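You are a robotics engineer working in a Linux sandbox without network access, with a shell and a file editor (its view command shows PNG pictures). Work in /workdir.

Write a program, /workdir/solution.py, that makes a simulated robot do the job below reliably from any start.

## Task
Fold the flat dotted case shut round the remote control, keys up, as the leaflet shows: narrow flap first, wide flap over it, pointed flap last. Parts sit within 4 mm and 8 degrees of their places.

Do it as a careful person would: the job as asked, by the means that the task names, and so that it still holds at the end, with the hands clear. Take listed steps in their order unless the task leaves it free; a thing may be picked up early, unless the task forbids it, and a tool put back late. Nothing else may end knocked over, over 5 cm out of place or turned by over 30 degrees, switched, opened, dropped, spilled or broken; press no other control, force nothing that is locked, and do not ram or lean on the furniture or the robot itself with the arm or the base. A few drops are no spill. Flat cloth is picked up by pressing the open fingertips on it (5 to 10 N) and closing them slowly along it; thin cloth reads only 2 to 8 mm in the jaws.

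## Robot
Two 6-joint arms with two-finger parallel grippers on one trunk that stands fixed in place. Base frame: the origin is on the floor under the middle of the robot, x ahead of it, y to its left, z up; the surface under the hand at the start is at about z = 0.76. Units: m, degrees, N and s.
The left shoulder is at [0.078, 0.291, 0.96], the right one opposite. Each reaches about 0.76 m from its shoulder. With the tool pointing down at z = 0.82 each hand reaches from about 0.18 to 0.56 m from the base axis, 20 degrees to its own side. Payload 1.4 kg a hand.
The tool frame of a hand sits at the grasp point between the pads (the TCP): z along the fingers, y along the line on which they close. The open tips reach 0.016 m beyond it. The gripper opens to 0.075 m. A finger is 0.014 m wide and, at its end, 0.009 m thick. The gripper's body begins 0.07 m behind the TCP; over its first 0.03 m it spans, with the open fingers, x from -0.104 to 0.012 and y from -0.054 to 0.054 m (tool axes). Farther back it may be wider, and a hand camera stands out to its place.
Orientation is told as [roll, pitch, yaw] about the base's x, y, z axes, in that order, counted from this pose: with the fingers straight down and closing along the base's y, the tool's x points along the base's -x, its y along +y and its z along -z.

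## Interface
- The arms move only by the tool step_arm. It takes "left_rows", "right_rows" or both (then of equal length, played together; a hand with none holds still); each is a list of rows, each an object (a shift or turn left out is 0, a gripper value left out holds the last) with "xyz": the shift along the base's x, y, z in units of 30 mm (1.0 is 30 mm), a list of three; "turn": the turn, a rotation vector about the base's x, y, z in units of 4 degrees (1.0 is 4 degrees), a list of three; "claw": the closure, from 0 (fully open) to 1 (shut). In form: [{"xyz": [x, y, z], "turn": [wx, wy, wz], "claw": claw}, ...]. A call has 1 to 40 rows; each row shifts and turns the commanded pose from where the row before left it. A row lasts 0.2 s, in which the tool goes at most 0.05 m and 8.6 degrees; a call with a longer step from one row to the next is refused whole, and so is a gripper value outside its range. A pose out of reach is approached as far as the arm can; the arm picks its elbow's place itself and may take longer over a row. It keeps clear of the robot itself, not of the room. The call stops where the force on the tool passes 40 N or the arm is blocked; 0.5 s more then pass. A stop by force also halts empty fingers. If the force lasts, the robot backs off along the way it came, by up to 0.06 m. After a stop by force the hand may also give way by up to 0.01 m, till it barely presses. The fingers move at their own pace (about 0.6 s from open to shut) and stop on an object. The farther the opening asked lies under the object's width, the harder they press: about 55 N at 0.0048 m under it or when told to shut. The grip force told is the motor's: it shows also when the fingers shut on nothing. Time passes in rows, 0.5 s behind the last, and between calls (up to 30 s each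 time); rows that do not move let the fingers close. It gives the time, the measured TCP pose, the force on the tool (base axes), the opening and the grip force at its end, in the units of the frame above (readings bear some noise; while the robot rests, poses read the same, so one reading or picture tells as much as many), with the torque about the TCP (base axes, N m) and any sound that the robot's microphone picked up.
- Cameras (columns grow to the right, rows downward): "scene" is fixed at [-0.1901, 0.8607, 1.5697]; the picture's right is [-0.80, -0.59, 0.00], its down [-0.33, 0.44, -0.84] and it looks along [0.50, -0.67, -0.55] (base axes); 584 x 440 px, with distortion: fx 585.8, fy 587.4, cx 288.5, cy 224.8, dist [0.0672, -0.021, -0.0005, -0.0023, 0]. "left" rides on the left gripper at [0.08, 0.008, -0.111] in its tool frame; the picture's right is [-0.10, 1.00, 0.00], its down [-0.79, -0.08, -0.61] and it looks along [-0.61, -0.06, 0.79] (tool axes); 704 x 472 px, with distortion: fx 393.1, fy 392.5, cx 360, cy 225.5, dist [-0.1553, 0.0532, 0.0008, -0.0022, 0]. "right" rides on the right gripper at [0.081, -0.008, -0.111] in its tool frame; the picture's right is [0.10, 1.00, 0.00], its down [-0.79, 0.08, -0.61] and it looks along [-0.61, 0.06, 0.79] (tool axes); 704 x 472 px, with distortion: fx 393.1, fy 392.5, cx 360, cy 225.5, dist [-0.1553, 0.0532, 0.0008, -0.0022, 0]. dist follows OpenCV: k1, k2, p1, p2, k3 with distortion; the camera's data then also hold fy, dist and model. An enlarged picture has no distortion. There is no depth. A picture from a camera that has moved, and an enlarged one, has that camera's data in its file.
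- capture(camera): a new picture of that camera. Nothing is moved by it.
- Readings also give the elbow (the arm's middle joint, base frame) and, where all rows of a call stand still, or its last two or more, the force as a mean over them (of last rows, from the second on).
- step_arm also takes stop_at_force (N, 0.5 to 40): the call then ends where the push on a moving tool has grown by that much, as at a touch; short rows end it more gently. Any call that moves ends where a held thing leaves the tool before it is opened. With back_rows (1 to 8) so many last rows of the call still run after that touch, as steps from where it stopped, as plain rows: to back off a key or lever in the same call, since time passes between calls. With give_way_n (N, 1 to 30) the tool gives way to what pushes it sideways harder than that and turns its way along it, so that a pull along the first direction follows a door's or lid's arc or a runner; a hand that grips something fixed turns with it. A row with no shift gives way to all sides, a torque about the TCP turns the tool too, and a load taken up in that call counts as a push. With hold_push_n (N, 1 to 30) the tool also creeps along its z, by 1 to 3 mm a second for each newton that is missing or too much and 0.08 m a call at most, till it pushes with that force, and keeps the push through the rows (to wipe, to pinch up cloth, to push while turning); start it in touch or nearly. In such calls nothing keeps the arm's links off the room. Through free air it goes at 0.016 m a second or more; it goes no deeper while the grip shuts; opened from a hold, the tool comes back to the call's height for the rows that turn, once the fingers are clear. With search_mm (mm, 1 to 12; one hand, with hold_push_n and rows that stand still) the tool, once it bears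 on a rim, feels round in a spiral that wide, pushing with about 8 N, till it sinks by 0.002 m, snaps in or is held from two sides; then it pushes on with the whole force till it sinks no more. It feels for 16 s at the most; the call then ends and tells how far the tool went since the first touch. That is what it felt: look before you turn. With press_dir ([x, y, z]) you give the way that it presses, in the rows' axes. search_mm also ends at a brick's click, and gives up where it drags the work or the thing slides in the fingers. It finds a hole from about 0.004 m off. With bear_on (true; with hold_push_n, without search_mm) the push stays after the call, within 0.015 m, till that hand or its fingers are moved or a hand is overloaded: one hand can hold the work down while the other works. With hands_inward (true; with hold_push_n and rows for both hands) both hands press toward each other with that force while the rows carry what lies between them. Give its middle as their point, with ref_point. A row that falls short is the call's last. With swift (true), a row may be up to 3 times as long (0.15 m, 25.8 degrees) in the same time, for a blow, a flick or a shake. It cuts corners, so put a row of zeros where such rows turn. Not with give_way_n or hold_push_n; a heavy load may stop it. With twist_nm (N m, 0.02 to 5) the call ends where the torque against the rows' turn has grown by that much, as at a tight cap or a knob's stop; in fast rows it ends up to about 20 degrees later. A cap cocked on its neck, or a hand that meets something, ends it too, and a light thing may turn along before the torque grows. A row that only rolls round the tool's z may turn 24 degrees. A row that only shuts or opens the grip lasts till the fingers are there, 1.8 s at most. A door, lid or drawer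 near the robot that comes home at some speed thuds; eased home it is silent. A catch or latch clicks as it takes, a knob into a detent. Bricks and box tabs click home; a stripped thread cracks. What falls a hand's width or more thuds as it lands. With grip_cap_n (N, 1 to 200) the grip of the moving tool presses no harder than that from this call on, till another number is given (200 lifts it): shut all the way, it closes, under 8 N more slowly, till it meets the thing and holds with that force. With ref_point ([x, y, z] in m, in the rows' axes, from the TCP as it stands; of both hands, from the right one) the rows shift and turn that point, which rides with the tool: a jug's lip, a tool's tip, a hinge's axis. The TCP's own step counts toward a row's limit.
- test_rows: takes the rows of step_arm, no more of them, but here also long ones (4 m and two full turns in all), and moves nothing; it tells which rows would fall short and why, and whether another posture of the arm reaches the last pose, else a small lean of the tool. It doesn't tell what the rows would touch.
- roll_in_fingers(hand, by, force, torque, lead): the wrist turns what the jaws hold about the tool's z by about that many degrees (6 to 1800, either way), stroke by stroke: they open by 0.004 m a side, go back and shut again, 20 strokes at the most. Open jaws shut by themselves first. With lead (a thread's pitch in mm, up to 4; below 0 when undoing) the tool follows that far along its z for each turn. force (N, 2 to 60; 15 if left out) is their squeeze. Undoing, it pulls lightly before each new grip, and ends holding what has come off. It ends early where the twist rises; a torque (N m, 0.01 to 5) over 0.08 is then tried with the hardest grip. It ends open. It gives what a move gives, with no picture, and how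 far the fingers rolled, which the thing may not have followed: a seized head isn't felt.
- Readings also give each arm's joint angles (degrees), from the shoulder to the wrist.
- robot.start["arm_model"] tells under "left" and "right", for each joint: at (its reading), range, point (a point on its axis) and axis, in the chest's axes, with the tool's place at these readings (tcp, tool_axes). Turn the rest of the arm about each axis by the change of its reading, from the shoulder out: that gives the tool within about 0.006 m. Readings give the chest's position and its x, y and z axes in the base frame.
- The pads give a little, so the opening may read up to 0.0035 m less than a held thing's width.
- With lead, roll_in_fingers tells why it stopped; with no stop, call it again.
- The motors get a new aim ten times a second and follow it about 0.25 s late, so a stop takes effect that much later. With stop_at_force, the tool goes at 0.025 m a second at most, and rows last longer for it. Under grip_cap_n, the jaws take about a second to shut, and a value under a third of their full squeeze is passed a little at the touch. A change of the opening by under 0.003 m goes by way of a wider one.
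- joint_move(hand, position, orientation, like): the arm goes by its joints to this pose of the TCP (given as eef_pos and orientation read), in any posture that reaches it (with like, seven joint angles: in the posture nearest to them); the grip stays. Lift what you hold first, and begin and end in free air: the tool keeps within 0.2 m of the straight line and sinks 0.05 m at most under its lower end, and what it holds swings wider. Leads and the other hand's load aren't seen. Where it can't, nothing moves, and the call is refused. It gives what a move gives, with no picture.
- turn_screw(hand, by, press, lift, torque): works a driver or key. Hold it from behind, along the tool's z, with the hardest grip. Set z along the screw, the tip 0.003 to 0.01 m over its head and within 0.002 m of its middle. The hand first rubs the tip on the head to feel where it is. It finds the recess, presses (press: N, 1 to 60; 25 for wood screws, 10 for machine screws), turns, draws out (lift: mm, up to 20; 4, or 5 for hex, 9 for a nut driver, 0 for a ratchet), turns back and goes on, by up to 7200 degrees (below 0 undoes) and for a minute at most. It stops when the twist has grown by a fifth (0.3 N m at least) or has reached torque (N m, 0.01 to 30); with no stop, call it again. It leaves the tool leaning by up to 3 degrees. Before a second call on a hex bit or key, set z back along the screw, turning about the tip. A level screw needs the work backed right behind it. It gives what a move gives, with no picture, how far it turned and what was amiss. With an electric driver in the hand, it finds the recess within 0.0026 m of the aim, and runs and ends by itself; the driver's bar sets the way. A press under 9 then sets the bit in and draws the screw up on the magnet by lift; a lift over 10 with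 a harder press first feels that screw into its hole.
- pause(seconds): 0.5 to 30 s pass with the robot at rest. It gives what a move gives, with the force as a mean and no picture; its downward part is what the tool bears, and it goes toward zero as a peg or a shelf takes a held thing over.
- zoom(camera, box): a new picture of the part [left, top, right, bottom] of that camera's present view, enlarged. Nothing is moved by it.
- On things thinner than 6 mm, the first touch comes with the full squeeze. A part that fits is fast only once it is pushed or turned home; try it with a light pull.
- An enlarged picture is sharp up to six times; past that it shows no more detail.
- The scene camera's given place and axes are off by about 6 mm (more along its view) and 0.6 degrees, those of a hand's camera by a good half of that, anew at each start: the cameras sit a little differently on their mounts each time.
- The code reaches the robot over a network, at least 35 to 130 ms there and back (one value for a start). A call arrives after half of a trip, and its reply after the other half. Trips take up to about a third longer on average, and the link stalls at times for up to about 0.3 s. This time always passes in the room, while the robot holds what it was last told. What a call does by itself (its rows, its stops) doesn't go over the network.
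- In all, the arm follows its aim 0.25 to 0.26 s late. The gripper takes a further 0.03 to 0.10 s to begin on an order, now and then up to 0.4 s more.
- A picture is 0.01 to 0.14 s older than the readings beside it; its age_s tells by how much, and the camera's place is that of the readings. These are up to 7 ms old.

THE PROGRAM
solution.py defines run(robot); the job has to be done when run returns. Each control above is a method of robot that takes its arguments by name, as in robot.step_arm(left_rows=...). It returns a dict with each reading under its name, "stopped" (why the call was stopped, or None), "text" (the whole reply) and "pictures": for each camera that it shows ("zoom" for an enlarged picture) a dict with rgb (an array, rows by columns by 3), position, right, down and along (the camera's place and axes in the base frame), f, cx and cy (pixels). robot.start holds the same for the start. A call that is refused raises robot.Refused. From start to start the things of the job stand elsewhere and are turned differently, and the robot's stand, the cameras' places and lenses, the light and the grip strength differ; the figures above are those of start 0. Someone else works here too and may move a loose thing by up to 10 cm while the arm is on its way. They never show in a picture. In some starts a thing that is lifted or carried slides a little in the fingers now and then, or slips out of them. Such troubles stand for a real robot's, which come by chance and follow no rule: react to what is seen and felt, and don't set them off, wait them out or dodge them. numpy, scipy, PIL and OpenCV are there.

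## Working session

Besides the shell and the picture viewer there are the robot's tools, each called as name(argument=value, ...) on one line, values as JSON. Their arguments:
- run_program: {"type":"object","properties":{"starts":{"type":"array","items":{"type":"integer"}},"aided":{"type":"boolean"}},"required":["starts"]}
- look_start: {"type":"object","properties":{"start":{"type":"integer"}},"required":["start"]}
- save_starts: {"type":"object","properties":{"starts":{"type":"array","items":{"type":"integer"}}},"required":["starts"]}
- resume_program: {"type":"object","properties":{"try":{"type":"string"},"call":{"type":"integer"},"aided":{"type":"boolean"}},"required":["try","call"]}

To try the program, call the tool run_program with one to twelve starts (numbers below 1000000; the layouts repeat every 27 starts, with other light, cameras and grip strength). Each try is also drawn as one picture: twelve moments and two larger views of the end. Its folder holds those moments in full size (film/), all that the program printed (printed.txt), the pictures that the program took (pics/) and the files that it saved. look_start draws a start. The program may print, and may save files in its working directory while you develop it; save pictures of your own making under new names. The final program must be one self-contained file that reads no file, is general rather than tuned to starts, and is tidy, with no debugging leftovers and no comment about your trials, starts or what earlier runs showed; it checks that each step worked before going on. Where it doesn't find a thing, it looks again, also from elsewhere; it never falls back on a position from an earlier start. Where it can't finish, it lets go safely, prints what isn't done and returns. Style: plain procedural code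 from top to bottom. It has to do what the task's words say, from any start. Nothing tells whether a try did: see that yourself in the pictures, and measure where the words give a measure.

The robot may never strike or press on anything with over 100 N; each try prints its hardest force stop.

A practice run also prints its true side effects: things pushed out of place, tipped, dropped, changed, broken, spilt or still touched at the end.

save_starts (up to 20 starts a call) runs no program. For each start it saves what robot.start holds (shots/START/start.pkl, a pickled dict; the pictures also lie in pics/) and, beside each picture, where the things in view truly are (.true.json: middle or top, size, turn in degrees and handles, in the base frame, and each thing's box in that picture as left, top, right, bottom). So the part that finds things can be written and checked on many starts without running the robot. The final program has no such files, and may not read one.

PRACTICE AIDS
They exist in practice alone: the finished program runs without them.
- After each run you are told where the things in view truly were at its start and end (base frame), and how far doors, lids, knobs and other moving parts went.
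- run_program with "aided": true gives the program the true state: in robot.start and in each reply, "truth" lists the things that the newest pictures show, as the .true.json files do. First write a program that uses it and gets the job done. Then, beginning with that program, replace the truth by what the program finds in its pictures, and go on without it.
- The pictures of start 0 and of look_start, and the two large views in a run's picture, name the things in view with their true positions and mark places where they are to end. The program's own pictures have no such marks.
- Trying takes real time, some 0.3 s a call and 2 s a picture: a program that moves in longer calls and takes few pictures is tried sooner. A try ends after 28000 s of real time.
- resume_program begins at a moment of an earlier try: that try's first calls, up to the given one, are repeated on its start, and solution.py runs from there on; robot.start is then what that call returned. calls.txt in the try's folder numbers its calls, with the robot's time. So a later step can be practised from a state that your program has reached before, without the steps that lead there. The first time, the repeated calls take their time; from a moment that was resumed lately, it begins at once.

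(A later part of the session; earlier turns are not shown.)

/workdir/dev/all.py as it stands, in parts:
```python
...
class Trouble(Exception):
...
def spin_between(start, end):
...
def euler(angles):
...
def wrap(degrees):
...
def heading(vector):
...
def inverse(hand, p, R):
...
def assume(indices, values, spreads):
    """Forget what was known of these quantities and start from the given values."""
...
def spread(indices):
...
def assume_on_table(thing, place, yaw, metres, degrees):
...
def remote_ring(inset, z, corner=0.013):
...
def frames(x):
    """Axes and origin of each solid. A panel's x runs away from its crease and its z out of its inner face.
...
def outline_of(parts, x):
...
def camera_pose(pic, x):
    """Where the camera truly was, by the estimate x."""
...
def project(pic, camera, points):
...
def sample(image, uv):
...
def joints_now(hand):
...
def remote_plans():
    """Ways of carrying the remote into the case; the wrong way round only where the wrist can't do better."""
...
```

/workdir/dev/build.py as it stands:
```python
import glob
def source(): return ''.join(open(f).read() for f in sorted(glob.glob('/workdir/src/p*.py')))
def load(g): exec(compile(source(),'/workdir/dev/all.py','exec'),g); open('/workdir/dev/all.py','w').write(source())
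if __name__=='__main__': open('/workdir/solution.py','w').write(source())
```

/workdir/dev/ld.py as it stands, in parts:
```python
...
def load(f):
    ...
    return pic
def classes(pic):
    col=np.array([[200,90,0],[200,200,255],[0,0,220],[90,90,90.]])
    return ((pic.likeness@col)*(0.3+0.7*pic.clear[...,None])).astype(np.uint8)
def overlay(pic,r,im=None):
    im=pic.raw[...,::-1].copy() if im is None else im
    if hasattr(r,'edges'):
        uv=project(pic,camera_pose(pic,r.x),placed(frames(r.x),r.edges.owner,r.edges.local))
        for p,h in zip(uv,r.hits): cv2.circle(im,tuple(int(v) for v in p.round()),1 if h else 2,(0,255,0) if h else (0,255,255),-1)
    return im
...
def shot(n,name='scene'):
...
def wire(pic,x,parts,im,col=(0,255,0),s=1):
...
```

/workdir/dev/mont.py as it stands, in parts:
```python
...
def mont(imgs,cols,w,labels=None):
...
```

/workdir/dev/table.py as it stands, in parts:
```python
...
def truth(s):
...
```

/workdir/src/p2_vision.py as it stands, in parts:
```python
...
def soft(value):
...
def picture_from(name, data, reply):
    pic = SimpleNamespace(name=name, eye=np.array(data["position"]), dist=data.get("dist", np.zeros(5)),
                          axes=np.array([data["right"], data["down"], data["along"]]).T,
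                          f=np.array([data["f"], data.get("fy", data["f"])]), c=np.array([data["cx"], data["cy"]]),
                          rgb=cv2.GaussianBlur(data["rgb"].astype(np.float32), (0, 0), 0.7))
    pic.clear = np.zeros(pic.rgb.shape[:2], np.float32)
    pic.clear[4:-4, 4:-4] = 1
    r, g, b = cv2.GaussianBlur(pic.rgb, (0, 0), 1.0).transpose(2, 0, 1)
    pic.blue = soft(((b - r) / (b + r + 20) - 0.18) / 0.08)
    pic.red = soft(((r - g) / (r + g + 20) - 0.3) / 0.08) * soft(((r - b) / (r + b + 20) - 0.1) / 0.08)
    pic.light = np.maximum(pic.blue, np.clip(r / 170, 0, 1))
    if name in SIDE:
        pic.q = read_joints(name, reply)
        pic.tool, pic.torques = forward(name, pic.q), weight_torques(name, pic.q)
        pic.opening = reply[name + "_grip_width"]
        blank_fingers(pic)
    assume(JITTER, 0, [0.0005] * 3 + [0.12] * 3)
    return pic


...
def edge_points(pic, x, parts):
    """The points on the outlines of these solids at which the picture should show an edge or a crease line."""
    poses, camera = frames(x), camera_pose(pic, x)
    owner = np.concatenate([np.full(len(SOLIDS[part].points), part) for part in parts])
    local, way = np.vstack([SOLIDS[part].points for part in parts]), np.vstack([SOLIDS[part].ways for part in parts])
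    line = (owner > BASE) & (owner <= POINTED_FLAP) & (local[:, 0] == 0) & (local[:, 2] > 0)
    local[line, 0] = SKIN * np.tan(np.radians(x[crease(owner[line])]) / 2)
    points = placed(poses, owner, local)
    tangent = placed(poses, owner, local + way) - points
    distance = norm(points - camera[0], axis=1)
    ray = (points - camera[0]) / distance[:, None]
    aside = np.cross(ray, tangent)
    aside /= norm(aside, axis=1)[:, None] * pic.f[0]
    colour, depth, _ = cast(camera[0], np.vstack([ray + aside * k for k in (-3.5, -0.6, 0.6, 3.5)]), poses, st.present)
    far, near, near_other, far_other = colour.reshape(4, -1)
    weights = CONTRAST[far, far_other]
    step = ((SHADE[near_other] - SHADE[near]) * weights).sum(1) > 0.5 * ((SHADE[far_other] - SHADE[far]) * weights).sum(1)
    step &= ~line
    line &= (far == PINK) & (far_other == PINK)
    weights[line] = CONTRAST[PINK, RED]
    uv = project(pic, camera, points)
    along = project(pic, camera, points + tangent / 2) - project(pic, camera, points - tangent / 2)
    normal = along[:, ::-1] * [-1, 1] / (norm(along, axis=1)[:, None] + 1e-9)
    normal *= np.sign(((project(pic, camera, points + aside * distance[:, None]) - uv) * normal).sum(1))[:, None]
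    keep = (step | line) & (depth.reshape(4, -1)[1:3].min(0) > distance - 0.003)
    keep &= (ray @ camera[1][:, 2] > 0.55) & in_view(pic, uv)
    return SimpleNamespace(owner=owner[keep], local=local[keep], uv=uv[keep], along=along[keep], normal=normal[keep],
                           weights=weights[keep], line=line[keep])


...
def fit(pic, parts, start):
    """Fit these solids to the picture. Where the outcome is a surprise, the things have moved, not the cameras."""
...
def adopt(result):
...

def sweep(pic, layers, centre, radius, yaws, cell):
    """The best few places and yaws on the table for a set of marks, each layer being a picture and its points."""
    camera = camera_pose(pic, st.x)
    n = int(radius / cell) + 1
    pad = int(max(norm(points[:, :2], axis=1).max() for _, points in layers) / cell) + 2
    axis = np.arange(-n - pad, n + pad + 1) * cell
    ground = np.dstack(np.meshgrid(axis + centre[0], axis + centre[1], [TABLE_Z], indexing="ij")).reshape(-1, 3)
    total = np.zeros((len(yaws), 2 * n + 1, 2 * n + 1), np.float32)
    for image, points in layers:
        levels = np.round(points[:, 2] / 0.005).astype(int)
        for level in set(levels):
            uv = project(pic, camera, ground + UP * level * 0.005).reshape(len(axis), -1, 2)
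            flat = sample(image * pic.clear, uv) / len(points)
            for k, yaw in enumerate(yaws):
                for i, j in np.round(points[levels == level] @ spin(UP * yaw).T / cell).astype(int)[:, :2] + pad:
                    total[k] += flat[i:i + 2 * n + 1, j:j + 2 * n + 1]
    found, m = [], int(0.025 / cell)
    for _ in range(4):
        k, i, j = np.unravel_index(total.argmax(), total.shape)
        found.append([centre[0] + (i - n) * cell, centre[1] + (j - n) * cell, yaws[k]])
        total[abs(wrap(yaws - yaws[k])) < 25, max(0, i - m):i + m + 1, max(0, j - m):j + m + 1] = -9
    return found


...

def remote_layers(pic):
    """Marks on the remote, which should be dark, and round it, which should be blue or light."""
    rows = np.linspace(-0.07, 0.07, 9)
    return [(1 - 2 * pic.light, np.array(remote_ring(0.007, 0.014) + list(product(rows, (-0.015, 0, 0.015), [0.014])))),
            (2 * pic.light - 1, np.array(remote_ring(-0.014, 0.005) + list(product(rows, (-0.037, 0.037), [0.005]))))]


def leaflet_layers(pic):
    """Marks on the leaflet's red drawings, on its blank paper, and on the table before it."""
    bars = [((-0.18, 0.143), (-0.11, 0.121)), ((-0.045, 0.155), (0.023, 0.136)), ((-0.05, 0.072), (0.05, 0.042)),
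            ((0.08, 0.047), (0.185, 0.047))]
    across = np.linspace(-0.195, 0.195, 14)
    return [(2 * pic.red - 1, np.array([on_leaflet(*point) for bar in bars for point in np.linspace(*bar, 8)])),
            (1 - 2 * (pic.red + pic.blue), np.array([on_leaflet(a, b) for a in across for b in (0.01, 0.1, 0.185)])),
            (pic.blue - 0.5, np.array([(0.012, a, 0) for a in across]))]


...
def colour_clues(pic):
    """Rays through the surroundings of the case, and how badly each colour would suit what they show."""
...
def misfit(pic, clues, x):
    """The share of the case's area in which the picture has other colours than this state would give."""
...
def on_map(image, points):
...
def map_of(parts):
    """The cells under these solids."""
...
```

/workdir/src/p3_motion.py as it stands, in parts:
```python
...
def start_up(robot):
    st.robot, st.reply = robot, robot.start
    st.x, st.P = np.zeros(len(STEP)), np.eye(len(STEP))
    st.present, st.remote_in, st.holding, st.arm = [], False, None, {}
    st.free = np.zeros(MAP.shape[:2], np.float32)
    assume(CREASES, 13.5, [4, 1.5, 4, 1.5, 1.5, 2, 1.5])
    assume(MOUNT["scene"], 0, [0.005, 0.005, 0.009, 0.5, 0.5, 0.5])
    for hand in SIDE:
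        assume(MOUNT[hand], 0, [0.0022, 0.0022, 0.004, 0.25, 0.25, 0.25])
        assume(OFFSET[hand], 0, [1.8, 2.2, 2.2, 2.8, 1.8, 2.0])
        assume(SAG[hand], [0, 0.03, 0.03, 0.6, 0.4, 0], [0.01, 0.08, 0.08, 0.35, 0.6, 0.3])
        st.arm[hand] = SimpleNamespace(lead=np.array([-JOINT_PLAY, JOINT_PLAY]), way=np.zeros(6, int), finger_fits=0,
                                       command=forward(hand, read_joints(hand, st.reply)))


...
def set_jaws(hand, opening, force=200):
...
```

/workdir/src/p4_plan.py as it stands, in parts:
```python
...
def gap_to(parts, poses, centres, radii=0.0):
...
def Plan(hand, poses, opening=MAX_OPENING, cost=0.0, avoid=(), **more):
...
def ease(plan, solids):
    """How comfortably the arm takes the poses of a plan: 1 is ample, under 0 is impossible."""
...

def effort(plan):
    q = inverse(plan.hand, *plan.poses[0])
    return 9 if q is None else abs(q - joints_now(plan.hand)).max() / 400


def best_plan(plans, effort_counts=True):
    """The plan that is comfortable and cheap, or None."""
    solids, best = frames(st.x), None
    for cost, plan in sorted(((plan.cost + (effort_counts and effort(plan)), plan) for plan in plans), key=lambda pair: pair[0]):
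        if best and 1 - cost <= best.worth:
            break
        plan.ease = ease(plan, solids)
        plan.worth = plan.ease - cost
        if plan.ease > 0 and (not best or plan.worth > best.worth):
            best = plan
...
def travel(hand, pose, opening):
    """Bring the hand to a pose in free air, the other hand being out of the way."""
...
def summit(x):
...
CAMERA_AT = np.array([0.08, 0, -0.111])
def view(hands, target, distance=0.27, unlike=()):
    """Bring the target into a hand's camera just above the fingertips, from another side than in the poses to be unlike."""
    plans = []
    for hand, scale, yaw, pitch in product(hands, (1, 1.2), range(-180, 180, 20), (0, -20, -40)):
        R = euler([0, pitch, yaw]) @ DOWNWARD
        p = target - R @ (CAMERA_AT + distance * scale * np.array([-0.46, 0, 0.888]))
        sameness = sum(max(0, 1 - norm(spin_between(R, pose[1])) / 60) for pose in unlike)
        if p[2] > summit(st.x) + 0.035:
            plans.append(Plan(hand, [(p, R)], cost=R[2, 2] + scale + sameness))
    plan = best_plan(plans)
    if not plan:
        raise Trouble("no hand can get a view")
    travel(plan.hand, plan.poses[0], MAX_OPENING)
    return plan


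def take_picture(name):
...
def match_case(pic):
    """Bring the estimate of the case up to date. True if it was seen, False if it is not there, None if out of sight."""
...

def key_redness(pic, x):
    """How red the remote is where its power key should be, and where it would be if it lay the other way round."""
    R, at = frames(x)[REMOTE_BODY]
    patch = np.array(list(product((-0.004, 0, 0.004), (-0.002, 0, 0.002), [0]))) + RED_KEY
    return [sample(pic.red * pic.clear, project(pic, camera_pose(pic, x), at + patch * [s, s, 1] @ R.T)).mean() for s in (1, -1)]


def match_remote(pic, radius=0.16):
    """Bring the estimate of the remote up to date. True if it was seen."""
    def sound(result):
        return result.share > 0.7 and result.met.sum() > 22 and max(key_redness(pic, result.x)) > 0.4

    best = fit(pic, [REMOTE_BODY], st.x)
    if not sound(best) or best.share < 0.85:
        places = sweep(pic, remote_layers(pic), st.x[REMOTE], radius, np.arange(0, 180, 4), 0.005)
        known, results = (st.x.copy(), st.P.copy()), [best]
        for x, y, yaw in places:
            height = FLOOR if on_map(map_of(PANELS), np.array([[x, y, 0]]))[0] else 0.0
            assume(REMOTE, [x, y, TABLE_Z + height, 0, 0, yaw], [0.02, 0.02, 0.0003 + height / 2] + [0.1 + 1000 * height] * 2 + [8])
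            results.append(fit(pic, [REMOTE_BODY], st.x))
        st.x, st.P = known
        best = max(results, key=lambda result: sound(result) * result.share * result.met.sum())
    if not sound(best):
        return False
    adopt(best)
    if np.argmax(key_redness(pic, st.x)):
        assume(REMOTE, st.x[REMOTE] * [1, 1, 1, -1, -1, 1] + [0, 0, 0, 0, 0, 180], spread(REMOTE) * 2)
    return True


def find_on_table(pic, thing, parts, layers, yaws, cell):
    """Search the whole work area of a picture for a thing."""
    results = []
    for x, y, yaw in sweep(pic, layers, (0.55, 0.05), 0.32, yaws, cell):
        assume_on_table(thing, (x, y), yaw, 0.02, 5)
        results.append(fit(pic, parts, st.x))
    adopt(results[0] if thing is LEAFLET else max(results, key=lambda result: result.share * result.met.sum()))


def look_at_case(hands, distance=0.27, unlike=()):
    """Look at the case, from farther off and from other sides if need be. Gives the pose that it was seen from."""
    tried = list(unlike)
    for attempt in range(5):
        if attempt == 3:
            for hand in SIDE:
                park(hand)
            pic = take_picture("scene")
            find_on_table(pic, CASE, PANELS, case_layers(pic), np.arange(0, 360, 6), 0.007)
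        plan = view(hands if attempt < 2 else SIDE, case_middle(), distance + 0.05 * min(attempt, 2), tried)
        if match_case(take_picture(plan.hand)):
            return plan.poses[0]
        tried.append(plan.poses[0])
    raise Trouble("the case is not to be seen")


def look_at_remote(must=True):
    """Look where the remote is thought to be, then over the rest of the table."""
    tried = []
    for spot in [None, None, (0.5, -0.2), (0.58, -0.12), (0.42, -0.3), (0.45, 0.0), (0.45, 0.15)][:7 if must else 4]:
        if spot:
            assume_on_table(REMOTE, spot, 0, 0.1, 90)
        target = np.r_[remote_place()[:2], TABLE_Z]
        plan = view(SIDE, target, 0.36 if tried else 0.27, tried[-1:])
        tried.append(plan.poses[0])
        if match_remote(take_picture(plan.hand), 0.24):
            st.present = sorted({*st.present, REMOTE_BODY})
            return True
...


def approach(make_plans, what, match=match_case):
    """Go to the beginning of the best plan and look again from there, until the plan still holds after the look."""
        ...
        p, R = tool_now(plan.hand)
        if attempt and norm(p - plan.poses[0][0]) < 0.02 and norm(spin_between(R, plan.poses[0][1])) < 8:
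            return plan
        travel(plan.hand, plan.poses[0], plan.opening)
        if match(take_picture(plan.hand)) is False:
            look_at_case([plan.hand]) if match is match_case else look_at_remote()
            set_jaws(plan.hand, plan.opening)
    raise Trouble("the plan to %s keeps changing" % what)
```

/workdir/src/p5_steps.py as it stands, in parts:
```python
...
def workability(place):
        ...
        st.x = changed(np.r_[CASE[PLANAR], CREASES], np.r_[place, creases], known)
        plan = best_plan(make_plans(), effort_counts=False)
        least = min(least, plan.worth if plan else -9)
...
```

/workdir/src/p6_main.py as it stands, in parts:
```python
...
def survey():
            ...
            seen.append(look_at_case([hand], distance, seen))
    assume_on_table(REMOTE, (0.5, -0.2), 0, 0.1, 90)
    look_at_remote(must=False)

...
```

```bash
cd /workdir; sed -i 's/for k in (-3.5, -0.6, 0.6, 3.5)\]), poses, st.present)/for k in (-3.5, -0.6, 0.6, 3.5)]), poses,\n                           {*st.present, *parts})/' src/p2_vision.py
python3 - <<'E'
p='/workdir/dev/ld.py'; s=open(p).read()
a=s.index('def classes'); b=s.index('def overlay')
s=s[:a]+'''def classes(pic): return (np.dstack([pic.blue,(1-pic.blue-pic.red).clip(0,1)*pic.light,pic.red])*255*(0.3+0.7*pic.clear[...,None])).astype(np.uint8)
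def load_state(f): vars(st).update(pickle.load(open(f,'rb')))
'''+s[b:]
open(p,'w').write(s)
E
cat > /tmp/c.py <<'E'
exec(open('/workdir/dev/ld.py').read())
ims=[]
for f in ['runs/024_start0/p012.pkl','runs/024_start0/p021.pkl']:
    pic=load(f); match_case(pic); ims+=[wire(pic,st.x,PANELS+[9],pic.raw[...,::-1].copy()),classes(pic)]
for f in sorted(glob.glob('runs/024*/p02[3-9].pkl')):
    pic=load(f); r=match_remote(pic,0.24); print(f,r,st.x[REMOTE]*[1000,1000,1000,1,1,1],key_redness(pic,st.x))
    if 'start0' in f: ims.append(wire(pic,st.x,[8,9],pic.raw[...,::-1].copy()))
cv2.imwrite('/tmp/m.png',mont(ims,4,450))
E
python3 /tmp/c.py
```

```text
runs/024_start0/p023.pkl False [ 500. -200.  760.    0.    0.    0.] [np.float32(9.868649e-17), np.float32(0.0)]
runs/024_start0/p025.pkl False [ 500. -200.  760.    0.    0.    0.] [np.float32(7.494063e-14), np.float32(2.5090712e-09)]
runs/024_start0/p027.pkl False [ 500. -200.  760.    0.    0.    0.] [np.float32(0.0), np.float32(2.2978987e-11)]
runs/024_start0/p029.pkl False [ 580. -120.  760.    0.    0.    0.] [np.float32(1.6850277e-12), np.float32(0.00017364456)]
runs/024_start1/p023.pkl False [ 500. -200.  760.    0.    0.    0.] [np.float32(0.0), np.float32(0.00055581477)]
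runs/024_start1/p025.pkl True [ 469.9 -171.2  760.    -0.     0.   131.1] [np.float32(0.85156703), np.float32(0.0005985008)]
runs/024_start1/p028.pkl False [ 500. -200.  760.    0.    0.    0.] [np.float32(0.0), np.float32(2.7390155e-07)]
```

View /tmp/m.png

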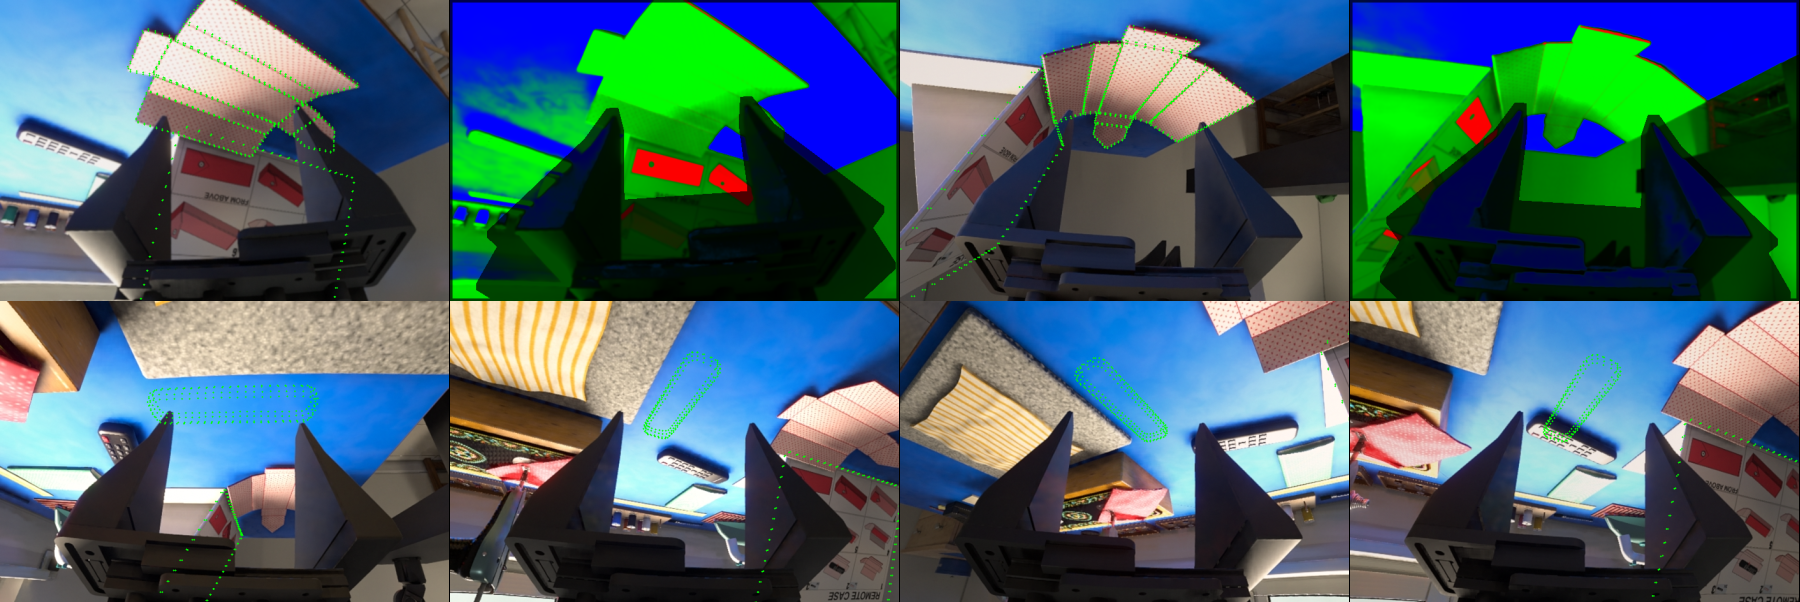

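```bash
cd /workdir; python3 - <<'E'
p='src/p2_vision.py'; s=open(p).read()
s=s.replace("soft(((b - r) / (b + r + 20) - 0.18) / 0.08)","soft(((b - r) / (b + r + 20) / np.clip(0.44 - b / 600, 0.04, 0.18) - 1) / 0.45)")
a=s.index('def remote_layers'); b=s.index('def leaflet_layers')
s=s[:a]+'''def remote_layers(ground):
    """Marks on the remote, where the ground should not show, and round it, where it should."""
    rows = np.linspace(-0.07, 0.07, 9)
    return [(1 - 2 * ground, np.array(remote_ring(0.007, 0.014) + list(product(rows, (-0.015, 0, 0.015), [0.014])))),
            (2 * ground - 1, np.array(remote_ring(-0.016, 0.005) + list(product(rows, (-0.04, 0.04), [0.005]))))]


'''+s[b:]
s=s.replace("def sweep(pic, layers, centre, radius, yaws, cell):","def sweep(pic, layers, centre, radius, yaws, cell, count=4):").replace("for _ in range(4):\n        k, i, j","for _ in range(count):\n        k, i, j")
s=s.replace('''        total[abs(wrap(yaws - yaws[k])) < 25,''','''        total[abs(wrap(2 * (yaws - yaws[k]))) < 50 if np.ptp(yaws) < 180 else abs(wrap(yaws - yaws[k])) < 25,''') if 0 else s
open(p,'w').write(s)
p='src/p4_plan.py'; s=open(p).read()
s=s.replace('''def effort(plan):
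    q = inverse(plan.hand, *plan.poses[0])
    return 9 if q is None else abs(q - joints_now(plan.hand)).max() / 400


def best_plan(plans, effort_counts=True):
    """The plan that is comfortable and cheap, or None."""
    solids, best = frames(st.x), None
    for cost, plan in sorted(((plan.cost + (effort_counts and effort(plan)), plan) for plan in plans), key=lambda pair: pair[0]):
        if best and 1 - cost <= best.worth:
            break
        plan.ease = ease(plan, solids)
        plan.worth = plan.ease - cost
''','''def best_plan(plans, cost_a_degree=0.0025):
    """The plan that is comfortable, cheap and near, or None."""
    solids, best, now = frames(st.x), None, {hand: joints_now(hand) for hand in SIDE}
    plans = list(plans)
    for plan in plans:
        q = inverse(plan.hand, *plan.poses[0])
        plan.cost += 9 if q is None else abs(q - now[plan.hand]).max() * cost_a_degree
    for plan in sorted(plans, key=lambda plan: plan.cost):
        if best and 1 - plan.cost <= best.worth:
            break
        plan.ease = ease(plan, solids)
        plan.worth = plan.ease - plan.cost
''')
s=s.replace('''    plans = []
    for hand, scale, yaw, pitch in product(hands, (1, 1.2), range(-180, 180, 20), (0, -20, -40)):
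        R = euler([0, pitch, yaw]) @ DOWNWARD
        p = target - R @ (CAMERA_AT + distance * scale * np.array([-0.46, 0, 0.888]))
        sameness = sum(max(0, 1 - norm(spin_between(R, pose[1])) / 60) for pose in unlike)
        if p[2] > summit(st.x) + 0.035:
            plans.append(Plan(hand, [(p, R)], cost=R[2, 2] + scale + sameness))
''','''    plans, lowest = [], summit(st.x) + 0.035
    for scale, yaw, pitch, roll in product((1, 1.2), range(-180, 180, 20), (0, -20, -35), (0, -25, 25)):
        R = euler([roll, pitch, yaw]) @ DOWNWARD
        p = target - R @ (CAMERA_AT + distance * scale * np.array([-0.44, 0, 0.898]))
        sameness = sum(max(0, np.trace(R.T @ pose[1]) - 2) for pose in unlike)
        if p[2] > lowest:
            plans += [Plan(hand, [(p, R)], cost=1.5 * (1 + R[2, 2]) + scale + sameness) for hand in hands]
''')
a=s.index('def match_remote'); b=s.index('def find_on_table')
s=s[:a]+'''def match_remote(pic, radius=0.16):
    """Bring the estimate of the remote up to date. True if it was seen: with its red key, or else just where it was."""
    def worth(result):
        stayed = REMOTE_BODY in st.present and (abs(result.x - st.x)[REMOTE[PLANAR]] < [0.012, 0.012, 8]).all()
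        return (result.share > 0.65 and result.met.sum() > 20
                and (stayed or max(key_redness(pic, result.x)) > 0.3)) * result.share * result.met.sum()

    results, known = [fit(pic, [REMOTE_BODY], st.x)], (st.x.copy(), st.P.copy())
    if not worth(results[0]) or results[0].share < 0.8:
        for ground in (pic.light, pic.blue):
            for x, y, yaw in sweep(pic, remote_layers(ground), known[0][REMOTE], radius, np.arange(0, 180, 4), 0.005, 3):
                height = FLOOR if on_map(map_of(PANELS), np.array([[x, y, 0]]))[0] else 0.0
                assume(REMOTE, [x, y, TABLE_Z + height, 0, 0, yaw], [0.02, 0.02, 0.0003 + height / 2] + [0.1 + 1000 * height] * 2 + [8])
                results.append(fit(pic, [REMOTE_BODY], st.x))
        st.x, st.P = known
    best = max(results, key=worth)
    if not worth(best):
        st.hint = max(results, key=lambda result: result.share ** 2 * result.met.sum())
        return False
    adopt(best)
    st.present = sorted({*st.present, REMOTE_BODY})
    if key_redness(pic, st.x)[1] > 0.3:
        assume(REMOTE, st.x[REMOTE] * [1, 1, 1, -1, -1, 1] + [0, 0, 0, 0, 0, 180], spread(REMOTE) * 2)
    return True


'''+s[b:]
open(p,'w').write(s)
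p='src/p5_steps.py'; s=open(p).read()
s=s.replace("effort_counts=False","cost_a_degree=0")
open(p,'w').write(s)
E
cat > /tmp/c.py <<'E'
exec(open('/workdir/dev/ld.py').read())
import time
ims=[]
for f in ['runs/024_start0/p012.pkl']:
    pic=load(f); match_case(pic); ims+=[classes(pic)]; print(misfit(pic,colour_clues(pic),st.x))
for f in sorted(glob.glob('runs/024*/p0[23][13-9].pkl'))+['runs/024_start0/p012.pkl']:
    if '021' in f: continue
    t0=time.time(); pic=load(f); st.x[REMOTE[2]]=0.76
    if '012' in f: assume_on_table(REMOTE,(.5,-.2),0,.1,90)
    r=match_remote(pic,0.24); x=st.x if r else st.hint.x; print(f,r,x[REMOTE]*[1000,1000,1000,1,1,1],np.array(key_redness(pic,x)),'' if r else (round(st.hint.share,2),st.hint.met.sum()),round(time.time()-t0,1))
    ims.append(wire(pic,x,[8],pic.raw[...,::-1].copy()))
cv2.imwrite('/tmp/m.png',mont(ims,4,450))
E
python3 /tmp/c.py
```

```text
0.06921952758435063
runs/024_start0/p023.pkl False [ 491.8 -268.4  760.     0.    -0.     0.2] [0. 0.] (np.float64(0.4), np.int64(21)) 1.8
runs/024_start0/p025.pkl False [666.9 -82.3 760.   -0.    0.   77.5] [0. 0.] (np.float64(0.79), np.int64(34)) 2.0
runs/024_start0/p027.pkl False [664.4 -80.7 760.   -0.    0.   77.4] [0. 0.] (np.float64(0.54), np.int64(19)) 1.8
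runs/024_start0/p029.pkl False [669.9 -83.  760.    0.    0.   77.1] [0. 0.] (np.float64(0.92), np.int64(33)) 1.4
runs/024_start1/p023.pkl False [ 468.2 -171.8  760.     0.    -0.   131.1] [0.3 0. ] (np.float64(0.96), np.int64(27)) 1.9
runs/024_start1/p025.pkl True [ 469.9 -171.2  760.    -0.     0.   131.1] [0.9 0. ]  2.0
runs/024_start1/p028.pkl False [ 469.3 -170.3  760.    -0.     0.   131.3] [0.1 0. ] (np.float64(0.98), np.int64(54)) 1.9
runs/024_start1/p031.pkl True [ 468.1 -169.   760.    -0.     0.   131.4] [1. 0.]  2.1
runs/024_start0/p012.pkl False [682.  -69.5 760.    0.    0.   78.7] [0. 0.] (np.float64(0.41), np.int64(16)) 1.3
```

```bash
cd /workdir; cat > /tmp/c.py <<'E'
exec(open('/workdir/dev/ld.py').read())
ims=[]
for f in sorted(glob.glob('runs/024*/p0[23][13-9].pkl')):
    if '021' in f: continue
    pic=load(f); r=match_remote(pic,0.24); x=st.x if r else st.hint.x
    g=np.dstack(np.meshgrid(np.linspace(-.1,.1,400),np.linspace(.03,-.03,120),[0.017])).reshape(-1,3)
    R,at=frames(x)[8]; uv=project(pic,camera_pose(pic,x),g@R.T+at).reshape(120,400,2)
    ims.append(sample(pic.raw,uv)[...,::-1])
    patch = np.array(list(product((-0.003, 0, 0.003), (-0.002, 0, 0.002), [0]))) + RED_KEY
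    print(f,[sample(pic.rgb, project(pic, camera_pose(pic, x), at + patch * [s, s, 1] @ R.T)).mean(0) for s in (1, -1)])
cv2.imwrite('/tmp/m.png',mont(ims,3,400))
E
python3 /tmp/c.py
```

```text
runs/024_start0/p023.pkl [array([178.1, 164.2, 143.5], dtype=float32), array([246.8, 229.2, 205.7], dtype=float32)]
runs/024_start0/p025.pkl [array([210.2, 183.1, 187.6], dtype=float32), array([139.4, 129.6, 134.9], dtype=float32)]
runs/024_start0/p027.pkl [array([37. , 32.7, 53.5], dtype=float32), array([254.9, 246.4, 240.2], dtype=float32)]
runs/024_start0/p029.pkl [array([200.3, 172.3, 172.7], dtype=float32), array([235.4, 221.6, 208.6], dtype=float32)]
runs/024_start1/p023.pkl [array([133.3,  74.5,  66.8], dtype=float32), array([63.1, 56.8, 52.8], dtype=float32)]
runs/024_start1/p025.pkl [array([144. ,  52.7,  49. ], dtype=float32), array([66.7, 60.2, 56.6], dtype=float32)]
runs/024_start1/p028.pkl [array([115.5,  65.2,  59.8], dtype=float32), array([67.9, 65.7, 62.5], dtype=float32)]
runs/024_start1/p031.pkl [array([143.4,  46.3,  40.4], dtype=float32), array([59.3, 53.7, 50.5], dtype=float32)]
```

View /tmp/m.png

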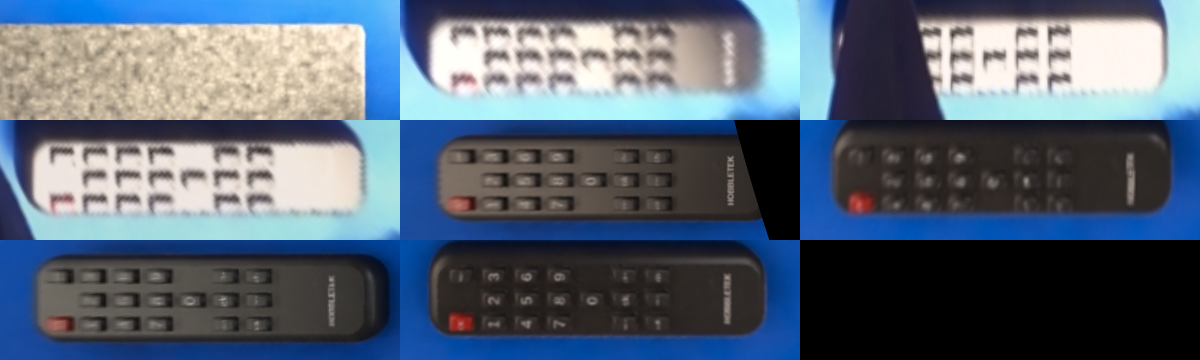

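```bash
cd /workdir; python3 - <<'E'
p='src/p4_plan.py'; s=open(p).read()
a=s.index('def key_redness'); b=s.index('def find_on_table')
s=s[:a]+'''def key_end(pic, x):
    """1 if the remote's red key shows where it should, -1 if it shows at the other end, else 0."""
    (R, at), camera = frames(x)[REMOTE_BODY], camera_pose(pic, x)
    r, g, _ = pic.rgb.transpose(2, 0, 1)
    redness = lambda points: sample((r - g) / (r + g + 20) * pic.clear, project(pic, camera, at + points @ R.T))
    patch = np.array(list(product((-0.003, 0, 0.003), (-0.002, 0, 0.002), [0]))) + RED_KEY
    here, there = (np.sort(redness(patch * [s, s, 1]))[-3] for s in (1, -1))
    plain = np.median(redness(np.linspace(RED_KEY * [1, 0, 1], RED_KEY * [-1, 0, 1], 15)))
    return int(np.sign(here - there)) * (max(here, there) - max(plain, min(here, there)) > 0.12)


def match_remote(pic, radius=0.16):
    """Bring the estimate of the remote up to date. True if it was seen: with its red key, or else just where it was."""
    known = st.x.copy(), st.P.copy()
    results = [fit(pic, [REMOTE_BODY], st.x)]
    likeness = lambda result: (result.share > 0.6 and result.met.sum() > 16) * result.share ** 2 * result.met.sum()
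    if REMOTE_BODY not in st.present or not likeness(results[0]) or results[0].share < 0.8:
        for ground in (pic.light, pic.blue):
            for x, y, yaw in sweep(pic, remote_layers(ground), known[0][REMOTE], radius, np.arange(0, 180, 4), 0.005, 3):
                on_case = on_map(map_of(PANELS), np.array([[x, y, 0]]))[0]
                assume(REMOTE, [x, y, TABLE_Z + FLOOR * on_case, 0, 0, yaw],
                       [0.02, 0.02, 0.002, 3, 3, 8] if on_case else [0.02, 0.02, 0.0003, 0.1, 0.1, 8])
                results.append(fit(pic, [REMOTE_BODY], st.x))
        st.x, st.P = known
    best = max(results, key=lambda result: likeness(result) * (1 + abs(key_end(pic, result.x))))
    shift = (best.x - st.x)[REMOTE]
    stayed = REMOTE_BODY in st.present and norm(shift[:2]) < 0.012 and abs(wrap(2 * shift[5])) < 16
    st.glimpse = best.x[REMOTE[:2]] if likeness(best) else None
    end = key_end(pic, best.x) or stayed * (1 if abs(wrap(shift[5])) < 90 else -1)
    if likeness(best) and end:
        adopt(best)
        st.present = sorted({*st.present, REMOTE_BODY})
        if end < 0:
            assume(REMOTE, st.x[REMOTE] * [1, 1, 1, -1, -1, 1] + [0, 0, 0, 0, 0, 180], spread(REMOTE) * 2)
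    return bool(likeness(best) and end)


'''+s[b:]
a=s.index('def look_at_remote'); b=s.index('def approach')
s=s[:a]+'''def look_at_remote():
    """Look where the remote is thought to be, then over the rest of the table, following up each glimpse of it."""
    spots = [(0.55, -0.17), (0.45, -0.28), (0.62, -0.1), (0.42, -0.05), (0.45, 0.15)]
    spot, tried = st.x[REMOTE[:2]], []
    for attempt in range(10):
        plan = view(SIDE, np.r_[spot, TABLE_Z], 0.27 if REMOTE_BODY in st.present or st.glimpse is not None else 0.38, tried[-3:])
        tried.append(plan.poses[0])
        if match_remote(take_picture(plan.hand), 0.24):
            return True
        if st.glimpse is not None and attempt % 4 < 3:
            spot = st.glimpse
        elif attempt:
            spots = spots[1:] + spots[:1]
            spot = spots[-1]
        if attempt:
            st.present = [part for part in st.present if part != REMOTE_BODY]
        if REMOTE_BODY not in st.present:
            assume_on_table(REMOTE, spot, 0, 0.1, 90)
    return False


'''+s[b:]
s=s.replace('''            look_at_case([plan.hand]) if match is match_case else look_at_remote()
            set_jaws(plan.hand, plan.opening)
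''','''            if match is match_case:
                look_at_case([plan.hand])
            elif not look_at_remote():
                raise Trouble("the remote is not to be seen with its keys up")
''')
s=s.replace('''        if attempt and norm(p - plan.poses[0][0]) < 0.02 and norm(spin_between(R, plan.poses[0][1])) < 8:
            return plan
        travel(plan.hand, plan.poses[0], plan.opening)
        if match(take_picture(plan.hand)) is False:
''','''        if sure and norm(p - plan.poses[0][0]) < 0.02 and norm(spin_between(R, plan.poses[0][1])) < 8:
            return plan
        travel(plan.hand, plan.poses[0], plan.opening)
        sure = match(take_picture(plan.hand)) is not False
        if not sure:
''').replace('''    for attempt in range(5):
        plan = best_plan(make_plans())''','''    sure = False
    for _ in range(5):
        plan = best_plan(make_plans())''')
open(p,'w').write(s)
p='src/p3_motion.py'; s=open(p).read()
s=s.replace("st.present, st.remote_in, st.holding, st.arm = [], False, None, {}","st.present, st.remote_in, st.holding, st.glimpse, st.arm = [], False, None, None, {}")
open(p,'w').write(s)
p='src/p6_main.py'; s=open(p).read()
s=s.replace("(0.5, -0.2), 0, 0.1, 90)\n    look_at_remote(must=False)","(0.53, -0.18), 0, 0.1, 90)\n    look_at_remote()")
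open(p,'w').write(s)
E
cat > /tmp/c.py <<'E'
exec(open('/workdir/dev/ld.py').read())
import time
for f in sorted(glob.glob('runs/024*/p0[23][13-9].pkl')):
    if '021' in f: continue
    t0=time.time(); pic=load(f)
    r=match_remote(pic,0.24); print(f,r,st.x[REMOTE]*[1000,1000,1000,1,1,1],st.glimpse,round(time.time()-t0,1))
E
python3 /tmp/c.py
```

```text
runs/024_start0/p023.pkl False [ 500. -200.  760.    0.    0.    0.] None 2.8
runs/024_start0/p025.pkl False [ 500. -200.  760.    0.    0.    0.] [ 0.7 -0.1] 2.7
runs/024_start0/p027.pkl False [ 500. -200.  760.    0.    0.    0.] None 1.8
runs/024_start0/p029.pkl False [ 580. -120.  760.    0.    0.    0.] [ 0.7 -0.1] 1.6
runs/024_start1/p023.pkl True [ 468.2 -171.8  760.     0.    -0.   131.1] [ 0.5 -0.2] 2.1
runs/024_start1/p025.pkl True [ 469.9 -171.2  760.    -0.     0.   131.1] [ 0.5 -0.2] 2.0
runs/024_start1/p028.pkl True [ 469.3 -170.3  760.    -0.     0.   131.3] [ 0.5 -0.2] 3.0
runs/024_start1/p031.pkl True [ 468.1 -169.   760.    -0.     0.   131.4] [ 0.5 -0.2] 2.1
```

```bash
cd /workdir; cat > /tmp/c.py <<'E'
exec(open('/workdir/dev/ld.py').read())
import time
found=pickle.load(open('dev/found.pkl','rb'))
for n in range(27):
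    pic=shot(n); st.x=found[n].copy(); st.present=list(range(10)); r=pic.truth.get('remote control') or shot(n+27).truth.get('remote control') if n<13 else pic.truth.get('remote control')
    if not r: print(n,'no remote'); continue
    st.x[CASE[PLANAR]]=0.42,-0.06,-146; out=''
    for f in(90,270):
        st.x[REMOTE]=*r['centre'][:2],0.76,0,0,r['yaw']+f; t0=time.time(); p=best_plan(remote_plans(),0)
        out+=f" | {p.hand} e{p.ease:.2f} c{p.cost:.2f}" if p else ' | none'
    c=np.array(r['centre'][:2])-[0.06,-0.3]
    print(n,r['centre'][:2],f"d {norm(c):.2f} off {wrap(2*(r['yaw']+90-heading(c)))/2:.0f} leaf {gap_to([9],frames(st.x),outline_of([8],st.x))*1000:.0f}",out,round(time.time()-t0,1))
E
python3 /tmp/c.py
```

```text
0 [0.658, -0.079] d 0.64 off 57 leaf 103  | none | none 0.0
1 [0.474, -0.167] d 0.43 off -67 leaf 46  | right e0.28 c0.14 | right e0.47 c0.31 0.4
2 [0.479, -0.201] d 0.43 off 47 leaf 66  | right e1.00 c0.22 | right e1.00 c1.72 0.2
3 [0.419, -0.248] d 0.36 off -49 leaf 116  | right e0.99 c0.19 | right e0.99 c1.69 0.3
4 [0.551, -0.135] d 0.52 off -44 leaf 113  | right e1.00 c0.37 | right e1.00 c1.87 0.2
5 [0.583, -0.108] d 0.56 off 53 leaf 47  | right e1.00 c2.00 | right e1.00 c0.50 0.2
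6 [0.453, -0.256] d 0.40 off 85 leaf 33  | right e1.00 c0.39 | right e1.00 c1.89 0.4
7 [0.504, -0.255] d 0.45 off 49 leaf 119  | right e1.00 c1.61 | right e1.00 c0.11 0.1
8 [0.547, -0.155] d 0.51 off -46 leaf 140  | right e1.00 c0.25 | right e1.00 c1.75 0.2
9 [0.472, -0.199] d 0.42 off -35 leaf 140  | right e1.00 c0.10 | right e1.00 c1.60 0.2
10 [0.517, -0.173] d 0.47 off -76 leaf 79  | right e0.69 c0.13 | right e0.96 c0.27 0.4
11 [0.494, -0.176] d 0.45 off -63 leaf 86  | right e1.00 c1.62 | right e1.00 c0.12 0.2
12 [0.473, -0.148] d 0.44 off -8 leaf 59  | right e1.00 c0.19 | right e1.00 c1.69 0.2
13 [0.482, -0.3] d 0.42 off 29 leaf 112  | right e1.00 c0.13 | right e1.00 c1.63 0.2
14 [0.634, -0.141] d 0.60 off 32 leaf 89  | right e1.00 c0.52 | right e1.00 c2.02 0.1
15 [0.421, -0.25] d 0.36 off -17 leaf 113  | right e1.00 c0.11 | right e1.00 c1.61 0.2
16 [0.645, -0.074] d 0.63 off -44 leaf 83  | right e0.15 c0.67 | right e0.15 c2.17 0.1
17 [0.621, -0.111] d 0.59 off 85 leaf 70  | none | none 0.0
18 [0.563, -0.105] d 0.54 off -24 leaf 113  | right e1.00 c1.85 | right e1.00 c0.35 0.1
19 [0.438, -0.217] d 0.39 off 19 leaf 77  | right e1.00 c1.58 | right e1.00 c0.08 0.1
20 [0.565, -0.102] d 0.54 off 8 leaf 114  | right e1.00 c1.84 | right e1.00 c0.34 0.1
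21 [0.445, -0.23] d 0.39 off -84 leaf 116  | right e1.00 c0.12 | right e1.00 c0.16 0.4
22 [0.607, -0.2] d 0.56 off 32 leaf 116  | right e1.00 c0.38 | right e1.00 c1.88 0.1
23 [0.442, -0.285] d 0.38 off -89 leaf 68  | right e1.00 c0.13 | right e1.00 c0.19 0.4
24 [0.427, -0.319] d 0.37 off -19 leaf 129  | none | right e1.00 c0.47 0.2
25 [0.561, -0.341] d 0.50 off -23 leaf 114  | right e1.00 c2.08 | right e1.00 c0.58 0.1
26 [0.632, -0.13] d 0.60 off 72 leaf 46  | none | none 0.0
```

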